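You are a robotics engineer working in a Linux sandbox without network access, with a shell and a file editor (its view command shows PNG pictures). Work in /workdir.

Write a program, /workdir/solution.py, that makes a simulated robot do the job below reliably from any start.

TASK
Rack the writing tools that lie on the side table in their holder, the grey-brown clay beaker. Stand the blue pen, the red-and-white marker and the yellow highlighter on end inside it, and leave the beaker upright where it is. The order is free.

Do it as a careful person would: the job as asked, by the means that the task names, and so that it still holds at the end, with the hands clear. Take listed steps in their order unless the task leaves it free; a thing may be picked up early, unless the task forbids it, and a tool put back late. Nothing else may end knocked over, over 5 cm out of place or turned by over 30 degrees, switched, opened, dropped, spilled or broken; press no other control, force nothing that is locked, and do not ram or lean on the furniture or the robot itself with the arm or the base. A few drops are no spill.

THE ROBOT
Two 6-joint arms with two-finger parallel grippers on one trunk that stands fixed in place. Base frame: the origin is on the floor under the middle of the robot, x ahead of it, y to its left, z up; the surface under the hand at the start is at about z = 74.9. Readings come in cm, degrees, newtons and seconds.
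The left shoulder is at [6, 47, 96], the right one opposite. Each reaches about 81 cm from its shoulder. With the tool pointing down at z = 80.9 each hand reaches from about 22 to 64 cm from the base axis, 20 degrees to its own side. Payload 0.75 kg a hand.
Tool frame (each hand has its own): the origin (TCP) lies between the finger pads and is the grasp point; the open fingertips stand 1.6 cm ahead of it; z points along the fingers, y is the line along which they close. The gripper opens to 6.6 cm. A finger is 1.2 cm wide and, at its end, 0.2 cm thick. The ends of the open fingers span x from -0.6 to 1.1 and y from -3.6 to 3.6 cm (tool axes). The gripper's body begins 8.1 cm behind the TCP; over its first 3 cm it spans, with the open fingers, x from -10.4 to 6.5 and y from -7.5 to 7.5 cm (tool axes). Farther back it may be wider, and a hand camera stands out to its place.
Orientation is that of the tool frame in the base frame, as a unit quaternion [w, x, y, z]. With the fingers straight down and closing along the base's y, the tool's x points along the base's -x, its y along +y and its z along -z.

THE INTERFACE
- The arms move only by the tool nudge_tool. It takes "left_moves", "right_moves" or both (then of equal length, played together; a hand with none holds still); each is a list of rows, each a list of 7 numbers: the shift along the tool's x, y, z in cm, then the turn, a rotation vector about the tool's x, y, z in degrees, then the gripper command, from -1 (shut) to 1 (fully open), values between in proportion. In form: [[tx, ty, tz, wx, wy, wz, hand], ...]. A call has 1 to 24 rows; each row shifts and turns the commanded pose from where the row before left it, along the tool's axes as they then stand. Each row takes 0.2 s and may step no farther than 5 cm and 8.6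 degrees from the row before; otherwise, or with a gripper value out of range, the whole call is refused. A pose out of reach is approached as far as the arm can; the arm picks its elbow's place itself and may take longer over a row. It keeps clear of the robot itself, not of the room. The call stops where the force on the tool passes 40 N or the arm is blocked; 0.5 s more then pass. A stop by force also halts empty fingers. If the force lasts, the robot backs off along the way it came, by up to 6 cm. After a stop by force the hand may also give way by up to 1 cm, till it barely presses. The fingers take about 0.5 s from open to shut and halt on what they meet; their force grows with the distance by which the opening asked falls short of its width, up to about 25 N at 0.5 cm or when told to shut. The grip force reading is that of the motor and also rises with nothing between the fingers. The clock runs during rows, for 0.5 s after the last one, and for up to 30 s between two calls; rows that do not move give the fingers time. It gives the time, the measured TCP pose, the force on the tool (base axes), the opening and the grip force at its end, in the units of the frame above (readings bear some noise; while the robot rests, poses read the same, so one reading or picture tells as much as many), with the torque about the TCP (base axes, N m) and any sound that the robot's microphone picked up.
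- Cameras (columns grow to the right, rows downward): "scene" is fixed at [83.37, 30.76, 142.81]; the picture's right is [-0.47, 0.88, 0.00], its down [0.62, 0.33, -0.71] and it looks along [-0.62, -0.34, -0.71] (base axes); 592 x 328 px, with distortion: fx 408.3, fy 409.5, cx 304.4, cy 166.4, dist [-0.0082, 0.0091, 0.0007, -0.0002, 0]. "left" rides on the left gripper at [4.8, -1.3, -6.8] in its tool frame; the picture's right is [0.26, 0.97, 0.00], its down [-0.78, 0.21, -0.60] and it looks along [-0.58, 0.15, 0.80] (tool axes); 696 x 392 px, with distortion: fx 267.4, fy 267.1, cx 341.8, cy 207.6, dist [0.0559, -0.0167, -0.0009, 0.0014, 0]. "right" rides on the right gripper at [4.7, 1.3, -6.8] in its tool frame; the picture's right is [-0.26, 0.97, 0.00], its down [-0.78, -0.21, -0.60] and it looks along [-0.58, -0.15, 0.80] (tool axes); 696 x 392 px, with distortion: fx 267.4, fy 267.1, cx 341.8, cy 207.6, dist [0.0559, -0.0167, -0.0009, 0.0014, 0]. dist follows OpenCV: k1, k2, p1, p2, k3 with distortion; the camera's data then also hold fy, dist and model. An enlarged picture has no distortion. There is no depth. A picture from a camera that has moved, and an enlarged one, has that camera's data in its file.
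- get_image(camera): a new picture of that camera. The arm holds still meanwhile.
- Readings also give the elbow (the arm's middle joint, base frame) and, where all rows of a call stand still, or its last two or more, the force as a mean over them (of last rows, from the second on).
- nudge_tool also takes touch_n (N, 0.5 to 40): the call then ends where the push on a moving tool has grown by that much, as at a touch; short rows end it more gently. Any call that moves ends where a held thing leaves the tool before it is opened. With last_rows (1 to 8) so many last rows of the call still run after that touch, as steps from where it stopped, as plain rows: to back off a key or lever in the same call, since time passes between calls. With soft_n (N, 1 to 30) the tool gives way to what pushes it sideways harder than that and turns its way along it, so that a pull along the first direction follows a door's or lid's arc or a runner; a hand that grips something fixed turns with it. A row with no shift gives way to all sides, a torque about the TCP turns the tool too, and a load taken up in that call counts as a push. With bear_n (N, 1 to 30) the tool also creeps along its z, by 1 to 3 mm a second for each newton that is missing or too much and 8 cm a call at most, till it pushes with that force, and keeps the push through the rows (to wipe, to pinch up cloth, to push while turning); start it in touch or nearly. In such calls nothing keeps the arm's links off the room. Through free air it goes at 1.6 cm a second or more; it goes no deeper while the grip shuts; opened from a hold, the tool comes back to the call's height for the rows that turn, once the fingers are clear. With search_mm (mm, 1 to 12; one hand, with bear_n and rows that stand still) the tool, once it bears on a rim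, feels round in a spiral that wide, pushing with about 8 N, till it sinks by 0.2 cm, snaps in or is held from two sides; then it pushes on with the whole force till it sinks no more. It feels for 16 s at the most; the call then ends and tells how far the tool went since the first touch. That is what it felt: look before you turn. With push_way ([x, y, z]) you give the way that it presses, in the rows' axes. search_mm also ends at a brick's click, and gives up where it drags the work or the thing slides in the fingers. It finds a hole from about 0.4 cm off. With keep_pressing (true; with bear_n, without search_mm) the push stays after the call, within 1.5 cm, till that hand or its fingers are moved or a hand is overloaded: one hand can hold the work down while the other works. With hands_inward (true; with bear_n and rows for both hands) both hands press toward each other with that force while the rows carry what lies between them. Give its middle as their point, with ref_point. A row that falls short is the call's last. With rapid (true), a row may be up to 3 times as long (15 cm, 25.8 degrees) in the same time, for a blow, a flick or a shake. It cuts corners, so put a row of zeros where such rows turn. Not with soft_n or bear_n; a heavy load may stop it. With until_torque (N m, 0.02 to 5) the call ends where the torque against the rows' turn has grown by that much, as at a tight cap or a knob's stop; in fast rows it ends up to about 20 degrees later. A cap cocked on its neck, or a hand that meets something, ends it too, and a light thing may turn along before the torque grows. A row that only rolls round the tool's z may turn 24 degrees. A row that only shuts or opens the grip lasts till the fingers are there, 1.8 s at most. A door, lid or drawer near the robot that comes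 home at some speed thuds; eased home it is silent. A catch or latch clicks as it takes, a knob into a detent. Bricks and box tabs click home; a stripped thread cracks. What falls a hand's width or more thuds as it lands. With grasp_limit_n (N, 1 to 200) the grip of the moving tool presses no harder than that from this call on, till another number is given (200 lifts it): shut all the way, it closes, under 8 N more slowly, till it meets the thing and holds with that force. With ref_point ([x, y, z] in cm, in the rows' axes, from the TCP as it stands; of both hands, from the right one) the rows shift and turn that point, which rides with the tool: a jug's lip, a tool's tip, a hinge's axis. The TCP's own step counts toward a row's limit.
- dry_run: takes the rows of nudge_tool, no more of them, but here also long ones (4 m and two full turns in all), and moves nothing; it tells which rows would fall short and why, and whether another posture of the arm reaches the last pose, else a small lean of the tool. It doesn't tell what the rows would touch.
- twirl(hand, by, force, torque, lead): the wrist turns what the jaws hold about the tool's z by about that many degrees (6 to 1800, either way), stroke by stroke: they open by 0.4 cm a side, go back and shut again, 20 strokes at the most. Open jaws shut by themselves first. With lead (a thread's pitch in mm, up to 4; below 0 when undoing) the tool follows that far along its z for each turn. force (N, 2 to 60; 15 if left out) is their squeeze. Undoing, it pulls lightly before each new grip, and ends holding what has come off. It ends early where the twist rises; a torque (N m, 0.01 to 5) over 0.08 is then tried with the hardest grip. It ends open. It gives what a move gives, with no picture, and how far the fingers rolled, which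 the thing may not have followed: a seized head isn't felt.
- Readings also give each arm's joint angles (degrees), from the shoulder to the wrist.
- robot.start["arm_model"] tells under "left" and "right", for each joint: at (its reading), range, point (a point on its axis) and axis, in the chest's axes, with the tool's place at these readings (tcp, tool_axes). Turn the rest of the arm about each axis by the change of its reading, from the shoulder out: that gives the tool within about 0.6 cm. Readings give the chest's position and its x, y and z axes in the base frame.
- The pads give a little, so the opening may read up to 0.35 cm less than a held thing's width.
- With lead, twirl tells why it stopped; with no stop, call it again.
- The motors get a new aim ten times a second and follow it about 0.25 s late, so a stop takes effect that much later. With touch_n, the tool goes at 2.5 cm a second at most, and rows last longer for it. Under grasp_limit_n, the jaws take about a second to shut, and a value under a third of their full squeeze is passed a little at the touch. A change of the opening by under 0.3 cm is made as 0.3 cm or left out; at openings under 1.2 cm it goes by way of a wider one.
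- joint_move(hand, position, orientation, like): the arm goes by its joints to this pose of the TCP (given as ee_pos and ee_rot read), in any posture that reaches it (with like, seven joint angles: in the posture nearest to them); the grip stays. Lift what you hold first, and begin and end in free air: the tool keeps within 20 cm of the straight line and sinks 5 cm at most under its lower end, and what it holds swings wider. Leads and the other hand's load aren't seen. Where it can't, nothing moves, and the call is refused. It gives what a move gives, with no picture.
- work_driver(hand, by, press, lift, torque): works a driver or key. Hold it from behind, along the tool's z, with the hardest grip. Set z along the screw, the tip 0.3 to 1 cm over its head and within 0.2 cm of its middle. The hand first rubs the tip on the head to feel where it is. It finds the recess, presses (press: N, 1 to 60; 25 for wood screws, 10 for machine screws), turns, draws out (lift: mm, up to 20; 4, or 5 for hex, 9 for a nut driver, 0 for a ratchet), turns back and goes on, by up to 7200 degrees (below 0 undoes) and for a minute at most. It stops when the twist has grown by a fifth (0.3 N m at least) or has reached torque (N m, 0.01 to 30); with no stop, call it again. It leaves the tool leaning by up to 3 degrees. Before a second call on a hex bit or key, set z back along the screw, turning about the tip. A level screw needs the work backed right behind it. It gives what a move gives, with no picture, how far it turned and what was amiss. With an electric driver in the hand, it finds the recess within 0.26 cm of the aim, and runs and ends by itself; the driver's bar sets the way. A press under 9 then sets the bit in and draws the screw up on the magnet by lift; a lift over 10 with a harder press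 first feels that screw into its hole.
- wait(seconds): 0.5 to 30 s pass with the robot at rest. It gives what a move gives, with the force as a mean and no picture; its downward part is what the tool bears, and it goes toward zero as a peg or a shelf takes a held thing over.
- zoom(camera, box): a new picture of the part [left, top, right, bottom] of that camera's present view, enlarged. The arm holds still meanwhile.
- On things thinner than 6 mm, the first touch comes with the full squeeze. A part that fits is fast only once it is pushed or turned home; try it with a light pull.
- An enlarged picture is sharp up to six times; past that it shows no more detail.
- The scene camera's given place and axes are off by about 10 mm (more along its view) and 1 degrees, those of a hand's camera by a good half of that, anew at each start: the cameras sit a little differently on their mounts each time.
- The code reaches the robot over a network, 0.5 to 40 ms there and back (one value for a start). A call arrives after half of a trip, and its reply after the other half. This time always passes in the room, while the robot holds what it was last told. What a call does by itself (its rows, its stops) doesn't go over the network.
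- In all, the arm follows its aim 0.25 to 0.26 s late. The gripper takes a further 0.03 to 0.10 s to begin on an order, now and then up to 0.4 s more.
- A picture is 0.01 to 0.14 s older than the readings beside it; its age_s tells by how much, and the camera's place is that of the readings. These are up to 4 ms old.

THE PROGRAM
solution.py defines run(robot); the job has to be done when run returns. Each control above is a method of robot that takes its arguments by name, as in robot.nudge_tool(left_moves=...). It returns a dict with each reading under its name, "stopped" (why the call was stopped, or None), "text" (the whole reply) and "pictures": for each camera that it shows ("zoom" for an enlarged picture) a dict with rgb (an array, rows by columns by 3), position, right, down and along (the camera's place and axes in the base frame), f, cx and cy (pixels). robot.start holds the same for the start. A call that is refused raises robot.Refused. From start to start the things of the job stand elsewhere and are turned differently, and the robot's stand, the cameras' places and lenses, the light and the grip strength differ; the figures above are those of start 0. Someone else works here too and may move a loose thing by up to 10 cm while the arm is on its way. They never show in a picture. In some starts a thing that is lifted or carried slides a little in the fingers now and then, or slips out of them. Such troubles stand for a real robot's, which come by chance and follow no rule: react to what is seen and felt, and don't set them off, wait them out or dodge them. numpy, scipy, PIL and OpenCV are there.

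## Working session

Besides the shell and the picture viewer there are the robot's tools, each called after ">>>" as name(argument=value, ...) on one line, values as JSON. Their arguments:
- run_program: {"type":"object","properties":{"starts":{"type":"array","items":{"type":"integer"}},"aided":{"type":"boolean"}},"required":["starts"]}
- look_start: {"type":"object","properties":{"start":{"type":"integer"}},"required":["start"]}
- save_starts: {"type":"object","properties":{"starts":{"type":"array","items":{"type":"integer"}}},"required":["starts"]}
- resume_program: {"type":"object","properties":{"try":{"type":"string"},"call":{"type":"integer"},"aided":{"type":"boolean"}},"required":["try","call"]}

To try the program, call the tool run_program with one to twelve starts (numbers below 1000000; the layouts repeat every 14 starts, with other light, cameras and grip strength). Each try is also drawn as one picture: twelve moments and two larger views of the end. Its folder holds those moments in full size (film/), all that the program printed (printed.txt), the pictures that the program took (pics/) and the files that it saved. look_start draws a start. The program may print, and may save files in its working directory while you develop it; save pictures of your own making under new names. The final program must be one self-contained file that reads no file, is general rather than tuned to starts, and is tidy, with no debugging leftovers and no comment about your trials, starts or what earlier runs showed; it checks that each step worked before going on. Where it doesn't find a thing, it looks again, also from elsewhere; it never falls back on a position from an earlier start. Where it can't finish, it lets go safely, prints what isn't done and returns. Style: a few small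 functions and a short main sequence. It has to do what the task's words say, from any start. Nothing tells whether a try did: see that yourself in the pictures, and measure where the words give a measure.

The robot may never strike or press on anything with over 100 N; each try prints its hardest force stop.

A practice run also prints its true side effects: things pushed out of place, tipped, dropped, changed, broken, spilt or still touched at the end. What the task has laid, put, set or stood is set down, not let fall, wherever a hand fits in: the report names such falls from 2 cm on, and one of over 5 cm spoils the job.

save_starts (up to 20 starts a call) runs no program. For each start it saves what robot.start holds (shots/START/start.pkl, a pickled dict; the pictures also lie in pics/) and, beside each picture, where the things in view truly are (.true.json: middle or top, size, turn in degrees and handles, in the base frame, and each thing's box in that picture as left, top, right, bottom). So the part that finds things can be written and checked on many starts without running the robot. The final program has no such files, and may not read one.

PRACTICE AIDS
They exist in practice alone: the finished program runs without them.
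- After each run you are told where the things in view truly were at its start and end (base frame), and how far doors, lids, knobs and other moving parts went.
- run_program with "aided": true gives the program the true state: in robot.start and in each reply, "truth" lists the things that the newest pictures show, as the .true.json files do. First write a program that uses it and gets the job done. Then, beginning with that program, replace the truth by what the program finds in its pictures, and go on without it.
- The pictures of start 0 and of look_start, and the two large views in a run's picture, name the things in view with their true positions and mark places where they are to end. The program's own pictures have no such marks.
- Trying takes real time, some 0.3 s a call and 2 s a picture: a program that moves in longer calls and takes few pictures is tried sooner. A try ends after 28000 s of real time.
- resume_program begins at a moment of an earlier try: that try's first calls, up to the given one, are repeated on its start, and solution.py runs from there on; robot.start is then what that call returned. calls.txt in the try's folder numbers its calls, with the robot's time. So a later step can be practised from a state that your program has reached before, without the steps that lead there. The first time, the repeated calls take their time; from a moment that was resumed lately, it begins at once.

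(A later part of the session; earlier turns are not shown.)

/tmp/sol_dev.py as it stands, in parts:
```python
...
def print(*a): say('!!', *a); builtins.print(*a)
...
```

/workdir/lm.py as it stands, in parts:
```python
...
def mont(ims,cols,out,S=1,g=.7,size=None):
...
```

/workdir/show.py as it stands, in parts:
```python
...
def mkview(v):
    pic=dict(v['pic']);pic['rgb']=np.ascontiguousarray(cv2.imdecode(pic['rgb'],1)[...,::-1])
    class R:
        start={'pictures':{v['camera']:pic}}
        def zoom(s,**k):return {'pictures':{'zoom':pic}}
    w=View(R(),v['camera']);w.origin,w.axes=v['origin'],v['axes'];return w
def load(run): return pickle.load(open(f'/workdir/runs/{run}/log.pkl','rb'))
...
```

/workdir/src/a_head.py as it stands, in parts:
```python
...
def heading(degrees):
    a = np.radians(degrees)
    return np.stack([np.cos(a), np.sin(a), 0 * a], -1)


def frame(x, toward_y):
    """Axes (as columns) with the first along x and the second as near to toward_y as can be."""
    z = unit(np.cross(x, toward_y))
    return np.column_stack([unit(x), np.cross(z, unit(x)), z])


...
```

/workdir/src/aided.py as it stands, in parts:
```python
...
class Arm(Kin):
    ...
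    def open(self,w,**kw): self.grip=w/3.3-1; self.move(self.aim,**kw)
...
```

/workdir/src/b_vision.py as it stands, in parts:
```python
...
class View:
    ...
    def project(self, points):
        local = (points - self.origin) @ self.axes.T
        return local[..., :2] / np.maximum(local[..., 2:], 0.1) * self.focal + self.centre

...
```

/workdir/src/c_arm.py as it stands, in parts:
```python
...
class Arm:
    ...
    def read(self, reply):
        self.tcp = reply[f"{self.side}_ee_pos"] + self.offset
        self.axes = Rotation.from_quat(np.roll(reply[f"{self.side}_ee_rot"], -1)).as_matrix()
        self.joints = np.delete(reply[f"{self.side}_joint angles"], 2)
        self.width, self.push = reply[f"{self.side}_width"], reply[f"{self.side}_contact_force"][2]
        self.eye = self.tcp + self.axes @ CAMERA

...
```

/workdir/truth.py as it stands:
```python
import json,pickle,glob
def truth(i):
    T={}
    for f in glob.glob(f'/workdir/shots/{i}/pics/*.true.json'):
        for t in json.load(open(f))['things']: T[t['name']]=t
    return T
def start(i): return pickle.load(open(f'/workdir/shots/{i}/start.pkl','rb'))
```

View /workdir/pics/b.png

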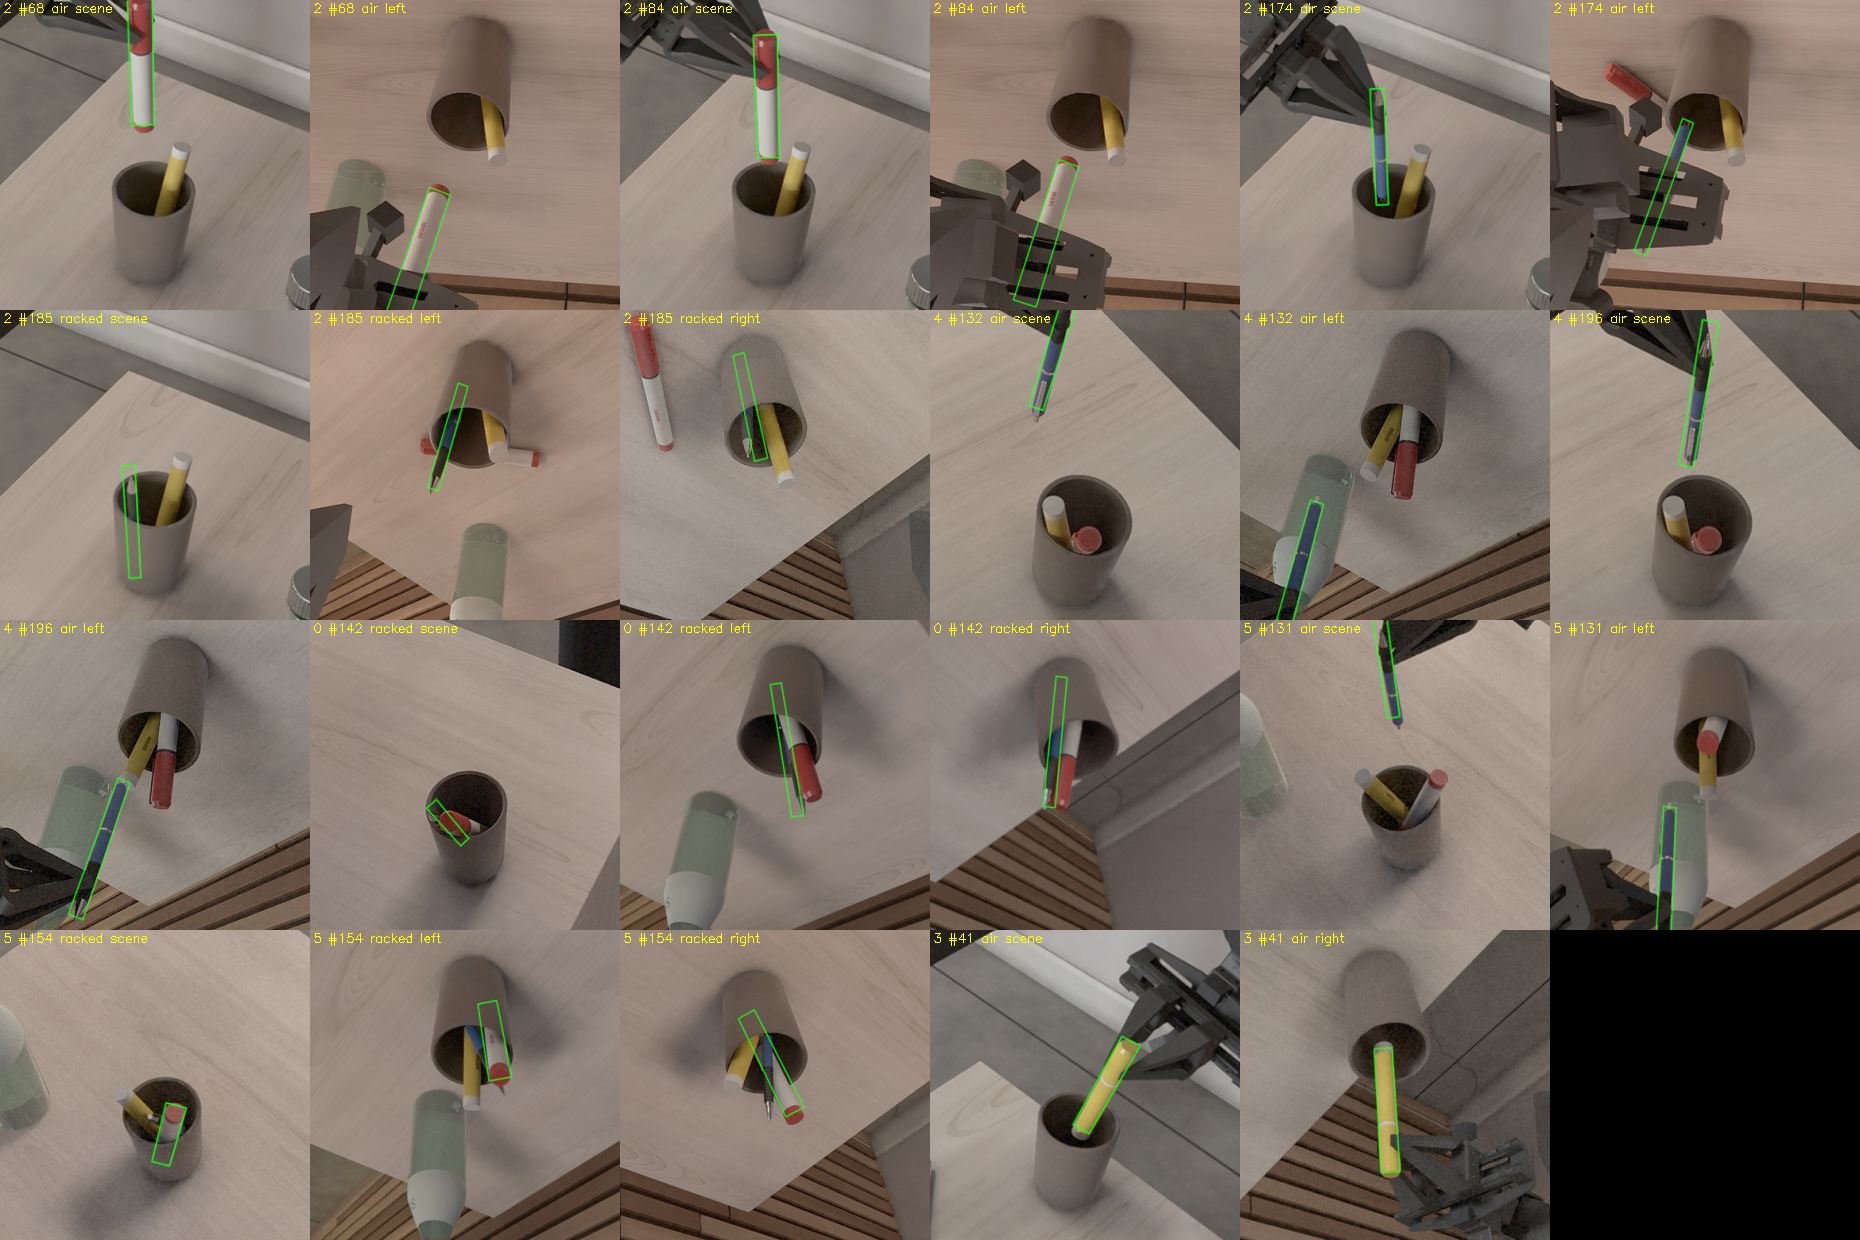

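View /workdir/pics/a.png

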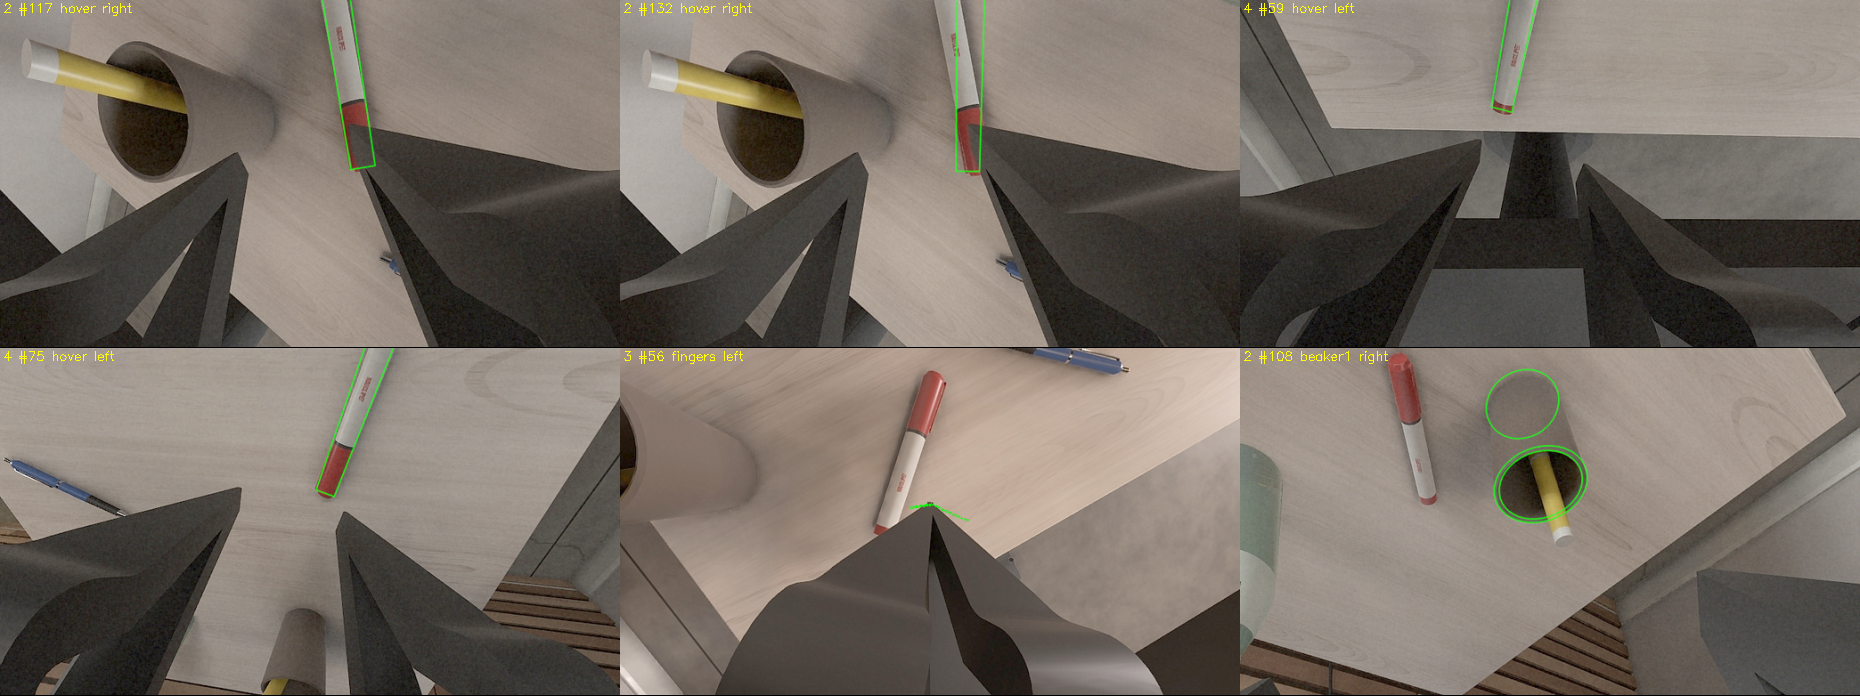

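```bash
cd /workdir && grep -E " (9[7-9]|10[0-3])\.[0-9]" runs/008_start5/calls.txt; grep -E " (14[0-5])\.[0-9]" runs/008_start0/calls.txt; python3 -c "
from truth import *
m=start(0)['arm_model']['left'];print(m['range'])"
cat > solution.py <<'EOF'
import numpy as np, cv2
from scipy.spatial.transform import Rotation
def run(robot):
    s=robot.start
    side='left' if s['left_width']<3 else 'right';oth='right' if side=='left' else 'left'
    def tr(r): return [(t['name'][:4],t['centre'],t['tilt'],t['foot_top_z']) for t in r.get('truth',[]) if t['centre'][2]>78 and t['centre'][2]<86]
    boxes={}
    for c in ('scene',oth):
        p=robot.get_image(camera=c)['pictures'][c]
        d=np.array(s[f'{side}_ee_pos'])-[0,0,3]-p['position'];u=d@p['right']/(d@p['along'])*p['f']+p['cx'];v=d@p['down']/(d@p['along'])*p['f']+p['cy']
        boxes[c]=[int(u-90),int(v-50),int(u+90),int(v+50)]
    boxes[side]=[0,0,696,392]
    rows=[]
    def snap():
        ims=[]
        for c,b in boxes.items():
            q=robot.zoom(camera=c,box=b);ims.append(cv2.resize(q['pictures']['zoom']['rgb'],(592,328)))
        print('   ',tr(q));rows.append(np.hstack(ims))
    snap()
    R=Rotation.from_quat(np.roll(s[f'{side}_ee_rot'],-1)).as_matrix()
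    g=(s[f'{side}_width']+1.37)/3.3-1
    for rw in [[[0,0,0,0,0,0,g]]*3]+[[[*(R[2]*0.5-[0,0,1.33]),0,0,0,g]]]*3:
        r=robot.nudge_tool(**{f'{side}_moves':rw})
        print(r[f'{side}_ee_pos'],r[f'{side}_width'],r[f'{side}_contact_force'],r['stopped'])
        snap()
    cv2.imwrite('m.png',np.vstack(rows)[...,::-1])
EOF
```

```text
102 97.1 s nudge_tool
103 97.8 s nudge_tool
104 98.5 s nudge_tool
105 99.2 s nudge_tool
106 100.5 s nudge_tool
107 101.5 s nudge_tool
108 102.6 s nudge_tool
143 140.6 s nudge_tool
144 141.3 s nudge_tool
145 142.1 s nudge_tool
146 143.8 s nudge_tool
147 144.7 s nudge_tool
148 145.8 s nudge_tool
[[-175.0, 175.0], [-104.0, 70.0], [0.0, 0.0], [2.0, 178.0], [-175.0, 175.0], [-105.0, 126.0], [-175.0, 175.0]]
```

>>> resume_program(try="008_start5", call=105, aided=true)

```text
start 5: the program ran to its end; ended at 103 s after 21 calls; force stops 0; side effects: none; picture: runs/009_start5/film.png
truly, at the start (base frame, cm): pen middle [50.2, -14.1, 75.4], turned 180.0 degrees; clay beaker middle [57.7, -5.5, 79.6], turned 147.0 degrees; marker pen middle [31.2, -11.9, 75.8], turned -92.0 degrees; highlighter middle [52.1, 10.8, 75.7], turned -15.0 degrees; lid middle [65.2, -22.2, 101.2], turned -20.0 degrees; glass water bottle middle [65.2, -22.2, 88.3], turned -20.0 degrees
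truly, at the end (base frame, cm): pen middle [50.2, -14.1, 75.4], turned 180.0 degrees; clay beaker middle [57.7, -5.5, 79.6], turned 147.0 degrees; marker pen middle [31.2, -11.9, 75.8], turned -92.0 degrees; highlighter middle [57.2, -5.9, 81.7], turned 102.0 degrees; lid middle [65.2, -22.2, 101.2], turned -20.0 degrees; glass water bottle middle [65.2, -22.2, 88.3], turned -20.0 degrees
    [('clay', [57.7, -5.5, 79.6], 0, [74.8, 84.4]), ('high', [56.0, -4.3, 81.7], 100, [75.5, 87.9])]
[57.74, -0.87, 87.18] 2.87 [2.2, -4.4, 0.7] None
    [('clay', [57.7, -5.5, 79.6], 0, [74.9, 84.4]), ('high', [59.0, -5.6, 81.5], 70, [75.5, 87.6])]
[56.72, 0.04, 86.42] 2.88 [14.9, -15.9, -5.7] None
    [('clay', [57.3, -5.2, 79.9], 6, [74.7, 85.1]), ('high', [58.5, -5.0, 81.9], 76, [75.7, 88.1])]
[55.54, 0.72, 86.36] 2.87 [15.9, -15.3, -9.6] None
    [('clay', [58.3, -5.3, 80.0], 8, [74.6, 85.4]), ('high', [57.7, -4.3, 82.1], 87, [75.9, 88.3])]
[54.32, 1.12, 87.34] 2.87 [14.8, -14.4, -9.7] None
    [('clay', [57.7, -5.5, 79.6], 0, [74.9, 84.4]), ('high', [57.2, -5.8, 81.7], 84, [75.5, 87.9])]
```

>>> resume_program(try="008_start0", call=145, aided=true)

```text
start 0: the program ran to its end; ended at 146 s after 21 calls; force stops 0; side effects: highlighter on the floor; picture: runs/010_start0/film.png
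truly, at the start (base frame, cm): pen middle [40.5, -8.5, 75.4], turned -173.0 degrees; clay beaker middle [54.2, 8.2, 79.6], turned 111.0 degrees; marker pen middle [36.6, 3.2, 75.8], turned -66.0 degrees; highlighter middle [40.4, 16.3, 75.7], turned 11.0 degrees; lid middle [60.9, -13.2, 101.2], turned -20.0 degrees; glass water bottle middle [60.9, -13.2, 88.3], turned -20.0 degrees
truly, at the end (base frame, cm): pen middle [40.5, -8.5, 75.4], turned -173.0 degrees; clay beaker middle [54.2, 8.3, 79.6], turned 109.0 degrees; marker pen middle [55.1, 8.8, 81.9], turned 24.0 degrees; glass water bottle middle [60.9, -13.2, 88.3], turned -20.0 degrees; lid middle [60.9, -13.2, 101.2], turned -20.0 degrees
    [('clay', [54.2, 8.3, 79.6], 0, [74.9, 84.4]), ('mark', [52.3, 8.0, 82.5], 94, [75.7, 89.4])]
[51.05, 7.13, 86.72] 3.3 [0.5, 2.0, -1.4] None
    [('clay', [54.2, 8.3, 79.6], 0, [74.9, 84.4]), ('mark', [52.1, 8.0, 82.4], 91, [75.5, 89.2])]
[50.27, 5.74, 84.76] 3.3 [12.6, 13.3, -7.9] None
    [('clay', [54.1, 8.1, 79.8], 3, [74.7, 84.8]), ('mark', [51.9, 7.6, 82.4], 94, [75.6, 89.3])]
[49.99, 4.63, 85.68] 3.3 [12.8, 14.2, -10.0] None
    [('clay', [54.2, 8.3, 79.6], 0, [74.9, 84.4]), ('mark', [54.2, 9.8, 82.1], 73, [75.3, 88.9])]
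[49.66, 3.53, 86.67] 3.3 [13.9, 13.6, -8.0] None
    [('clay', [54.2, 8.3, 79.6], 0, [74.9, 84.4]), ('mark', [55.1, 8.8, 81.9], 82, [75.3, 88.5])]
```

View /workdir/runs/009_start5/m.png

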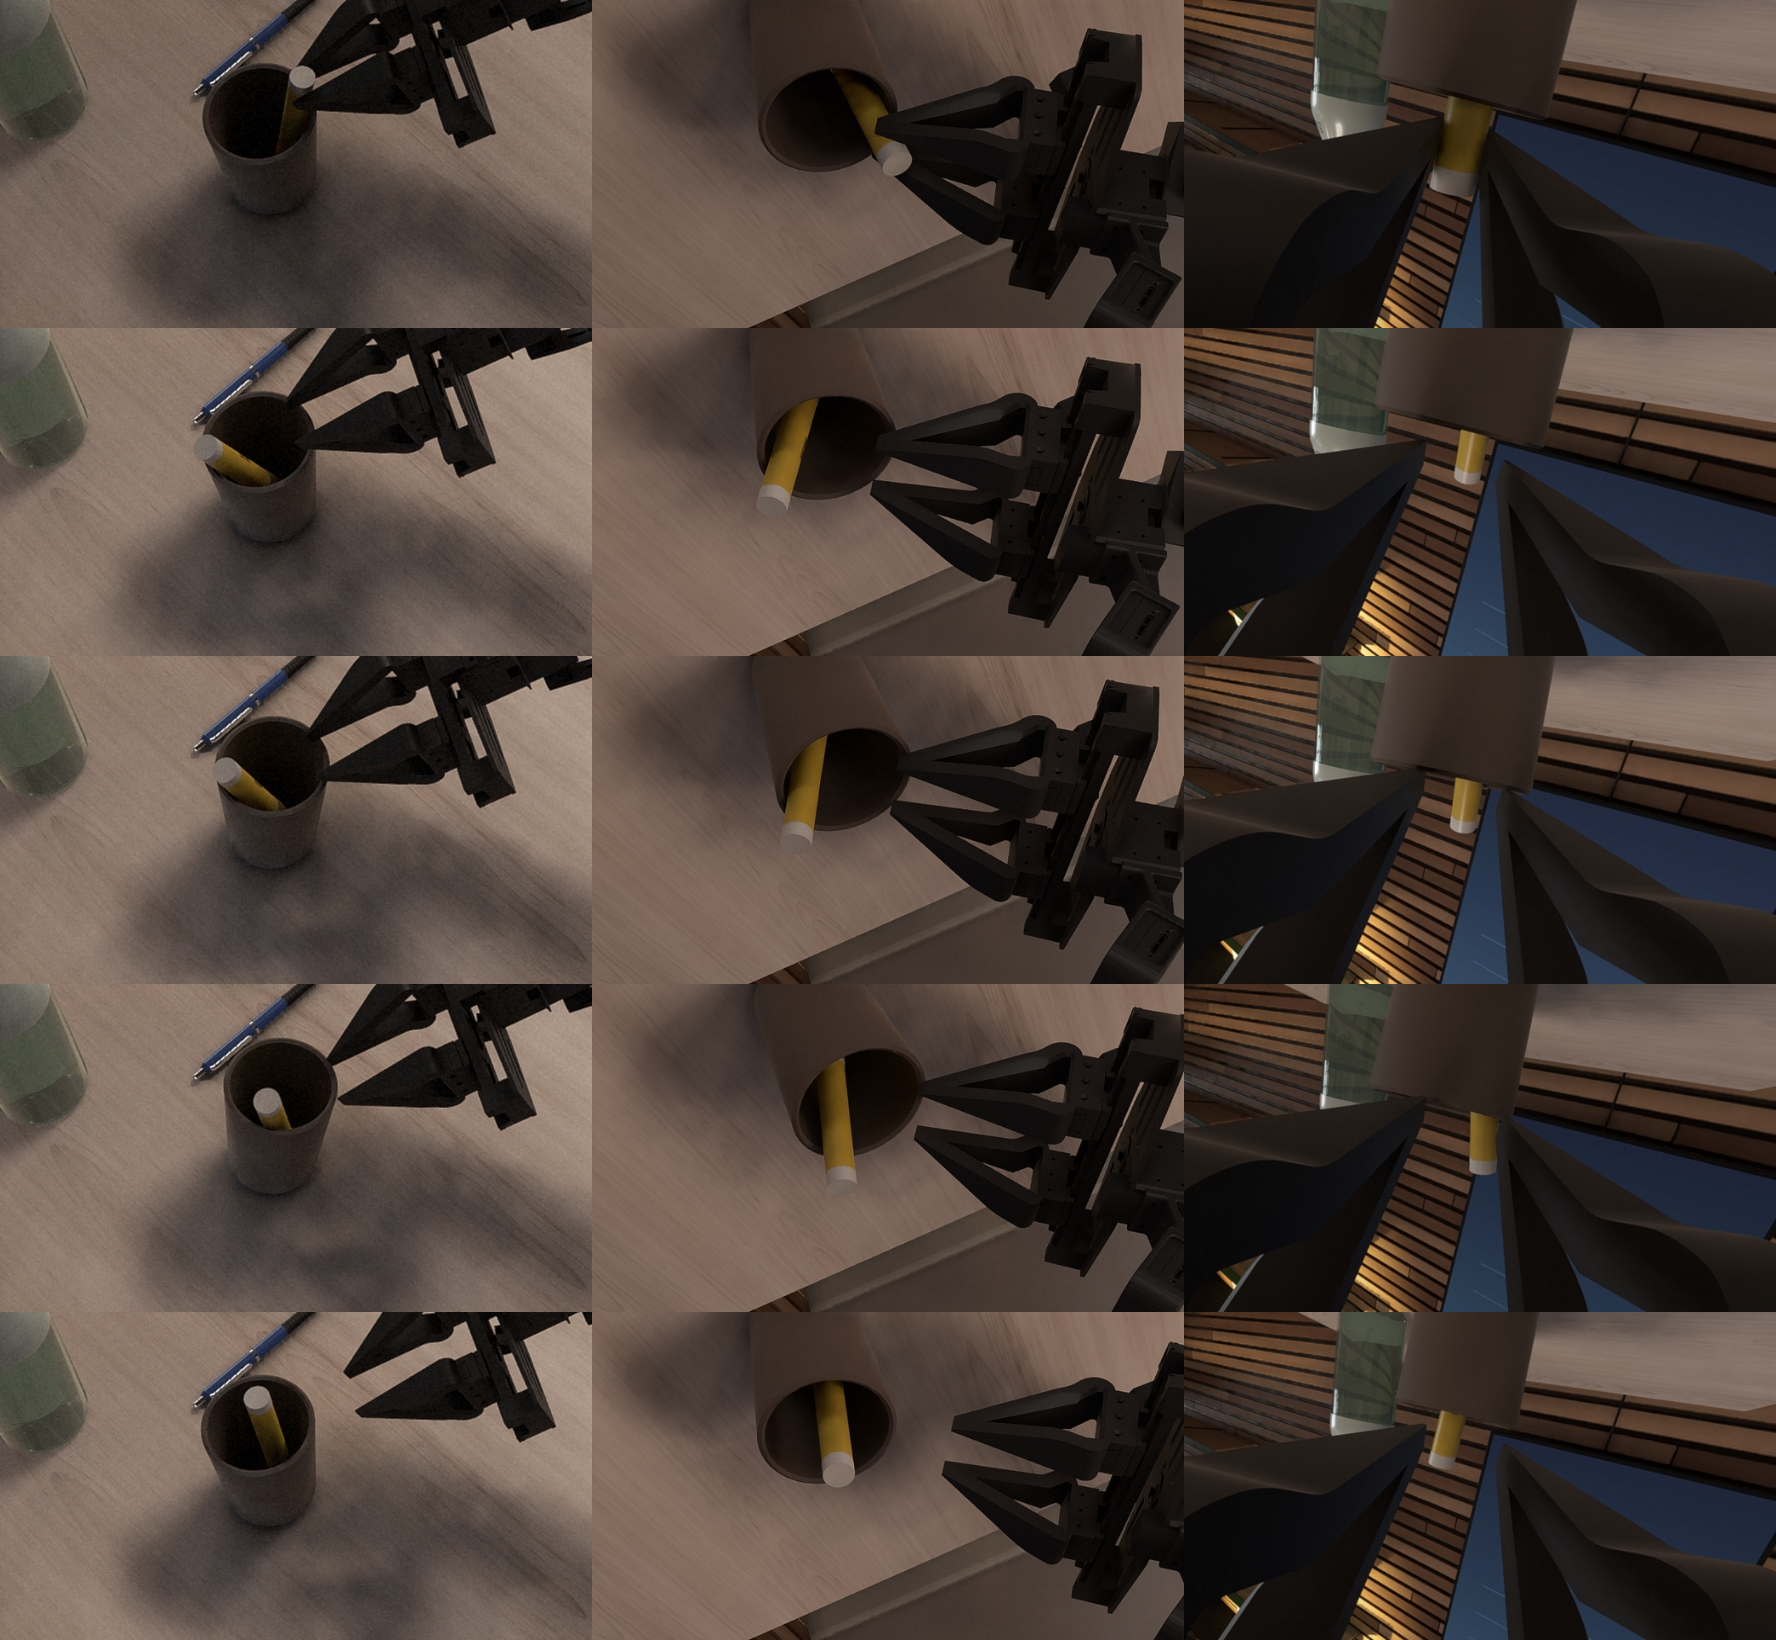

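```bash
cd /workdir && cat > t10.py <<'EOF'
import sys
sys.argv=['x']
exec(open('show.py').read().split("if __name__")[0])
from scipy.optimize import minimize
ims=[]
for st in range(6):
    L=load(f'008_start{st}');done=set()
    from truth import start
    S=start(st)
    for i,e in enumerate(L):
        if e['tag']!='fingers' or e['views'][0]['camera'] in done: continue
        c=e['views'][0]['camera'];done.add(c)
        v=mkview(e['views'][0]);lt=cv2.GaussianBlur(v.maps['light'],(0,0),1)
        # camera in tool frame from the start
        R=Rotation.from_quat(np.roll(S[f'{c}_ee_rot'],-1)).as_matrix();p=S['pictures'][c]
        o=(np.array(p['position'])-S[f'{c}_ee_pos'])@R;A=np.array([p[k] for k in('right','down','along')])@R
        a0=v.project(e['pose'][0])
        t=np.linspace(8,v.focal*.22,30)[:,None]
        def sc(x):
            s=0
            for ang,sg in((x[2],1),(x[3],-1)):
                d=np.array([np.cos(np.radians(ang)),np.sin(np.radians(ang))]);n=sg*np.array([-d[1],d[0]])
                for k in(1.5,3):
                    f=lambda P:cv2.remap(lt,P.astype(np.float32)[None],None,1).mean()
                    s+=f(x[:2]+t*d-k*n)-f(x[:2]+t*d+k*n)
            return -s
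        best=min((minimize(sc,[a0[0]+dx,a0[1]+dy,aa,180-bb],method='Nelder-Mead') for dx,dy in((0,0),(0,6),(0,-6)) for aa,bb in((30,40),(40,30))),key=lambda r:r.fun)
        x=best.x
        ray=lambda P:np.r_[(P-v.centre)/v.focal,1]@A
        r0=ray(x[:2]);tip=o+r0*(1.6-o[2])/r0[2]
        n1=np.cross(r0,ray(x[:2]+50*heading(x[2])[:2]));n2=np.cross(r0,ray(x[:2]+50*heading(x[3])[:2]))*[1,-1,1]
        d=np.cross(n1,n2);d=d/abs(d[2])*-np.sign(d[2])
        # edge directions in the plane across the line of sight
        _,aside,inward=frame(r0,Y).T
        an=[np.degrees(np.arctan(abs(n@aside/(n@inward)))) for n in (n1,n2*[1,-1,1])]
        print(st,c,o.round(2),'tip',tip.round(2),'ang',x[2:].round(),np.round(an),'dir',d.round(2),round(-best.fun,2),e['kw']['off'].round(2))
        im=v.picture['rgb'].copy()
        for a in x[2:]:cv2.line(im,tuple(x[:2].astype(int)),tuple((x[:2]+80*heading(a)[:2]).astype(int)),(0,255,0))
        u,w=x[:2].astype(int);ims.append((f'{st}{c}',im[max(w-50,0):w+130,u-120:u+120]))
mont(ims,4,'pics/a.png',1,.6,(400,300))
EOF
python3 t10.py
```

```text
0 left [ 4.82 -1.11 -6.82] tip [ 0.54 -0.33  1.6 ] ang [ 40. 157.] [27. 36.] dir [ 0.2   0.45 -1.  ] 5.51 [-0.1  -0.15 -0.03]
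0 right [ 4.74  1.24 -6.73] tip [0.71 0.24 1.6 ] ang [ 23. 140.] [36. 27.] dir [ 0.13  0.54 -1.  ] 3.75 [-0.  0. -0.]
1 left [ 4.8 -1.1 -6.8] tip [ 0.41 -0.49  1.6 ] ang [ 41. 157.] [28. 36.] dir [ 0.26  0.39 -1.  ] 5.14 [-0.3  -0.64 -0.06]
1 right [ 4.72  1.22 -6.72] tip [1.33 0.28 1.6 ] ang [ 16. 146.] [30. 19.] dir [ 0.2   0.45 -1.  ] 4.05 [ 0.5  -0.05  0.24]
2 left [ 4.81 -1.09 -6.83] tip [0.89 1.   1.6 ] ang [ 35. 146.] [21. 48.] dir [ 0.18  0.46 -1.  ] 4.64 [ 0.19  1.09 -0.05]
2 right [ 4.73  1.27 -6.75] tip [ 0.9  -0.36  1.6 ] ang [ 28. 145.] [41. 21.] dir [ 0.2   0.45 -1.  ] 3.13 [ 0.22 -0.64  0.01]
3 left [ 4.83 -1.09 -6.82] tip [0.22 0.26 1.6 ] ang [ 41. 146.] [28. 47.] dir [ 0.23  0.41 -1.  ] 4.72 [-0.66  0.25 -0.35]
3 right [ 4.74  1.25 -6.75] tip [ 0.96 -1.28  1.6 ] ang [ 31. 133.] [45. 33.] dir [-0.33  0.94 -1.  ] 3.02 [ 0.74 -1.24  0.19]
4 left [ 4.8  -1.13 -6.82] tip [ 0.13 -0.38  1.6 ] ang [ 44. 153.] [31. 39.] dir [ 0.19  0.46 -1.  ] 4.51 [-0.65 -0.4  -0.27]
4 right [ 4.72  1.26 -6.74] tip [-1.01  2.7   1.6 ] ang [ 24. 203.] [37. 36.] dir [ 0.54 -0.   -1.  ] 4.08 [0.12 0.25 0.1 ]
5 left [ 4.8  -1.1  -6.81] tip [-0.44  2.77  1.6 ] ang [ 37. 217.] [25. 25.] dir [ 0.41 -0.   -1.  ] 5.86 [ 0.34 -0.3   0.21]
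5 right [ 4.73  1.23 -6.73] tip [ 0.87 -1.31  1.6 ] ang [ 31. 147.] [44. 19.] dir [ 0.15  0.57 -1.  ] 3.25 [ 0.39 -1.14  0.01]
```

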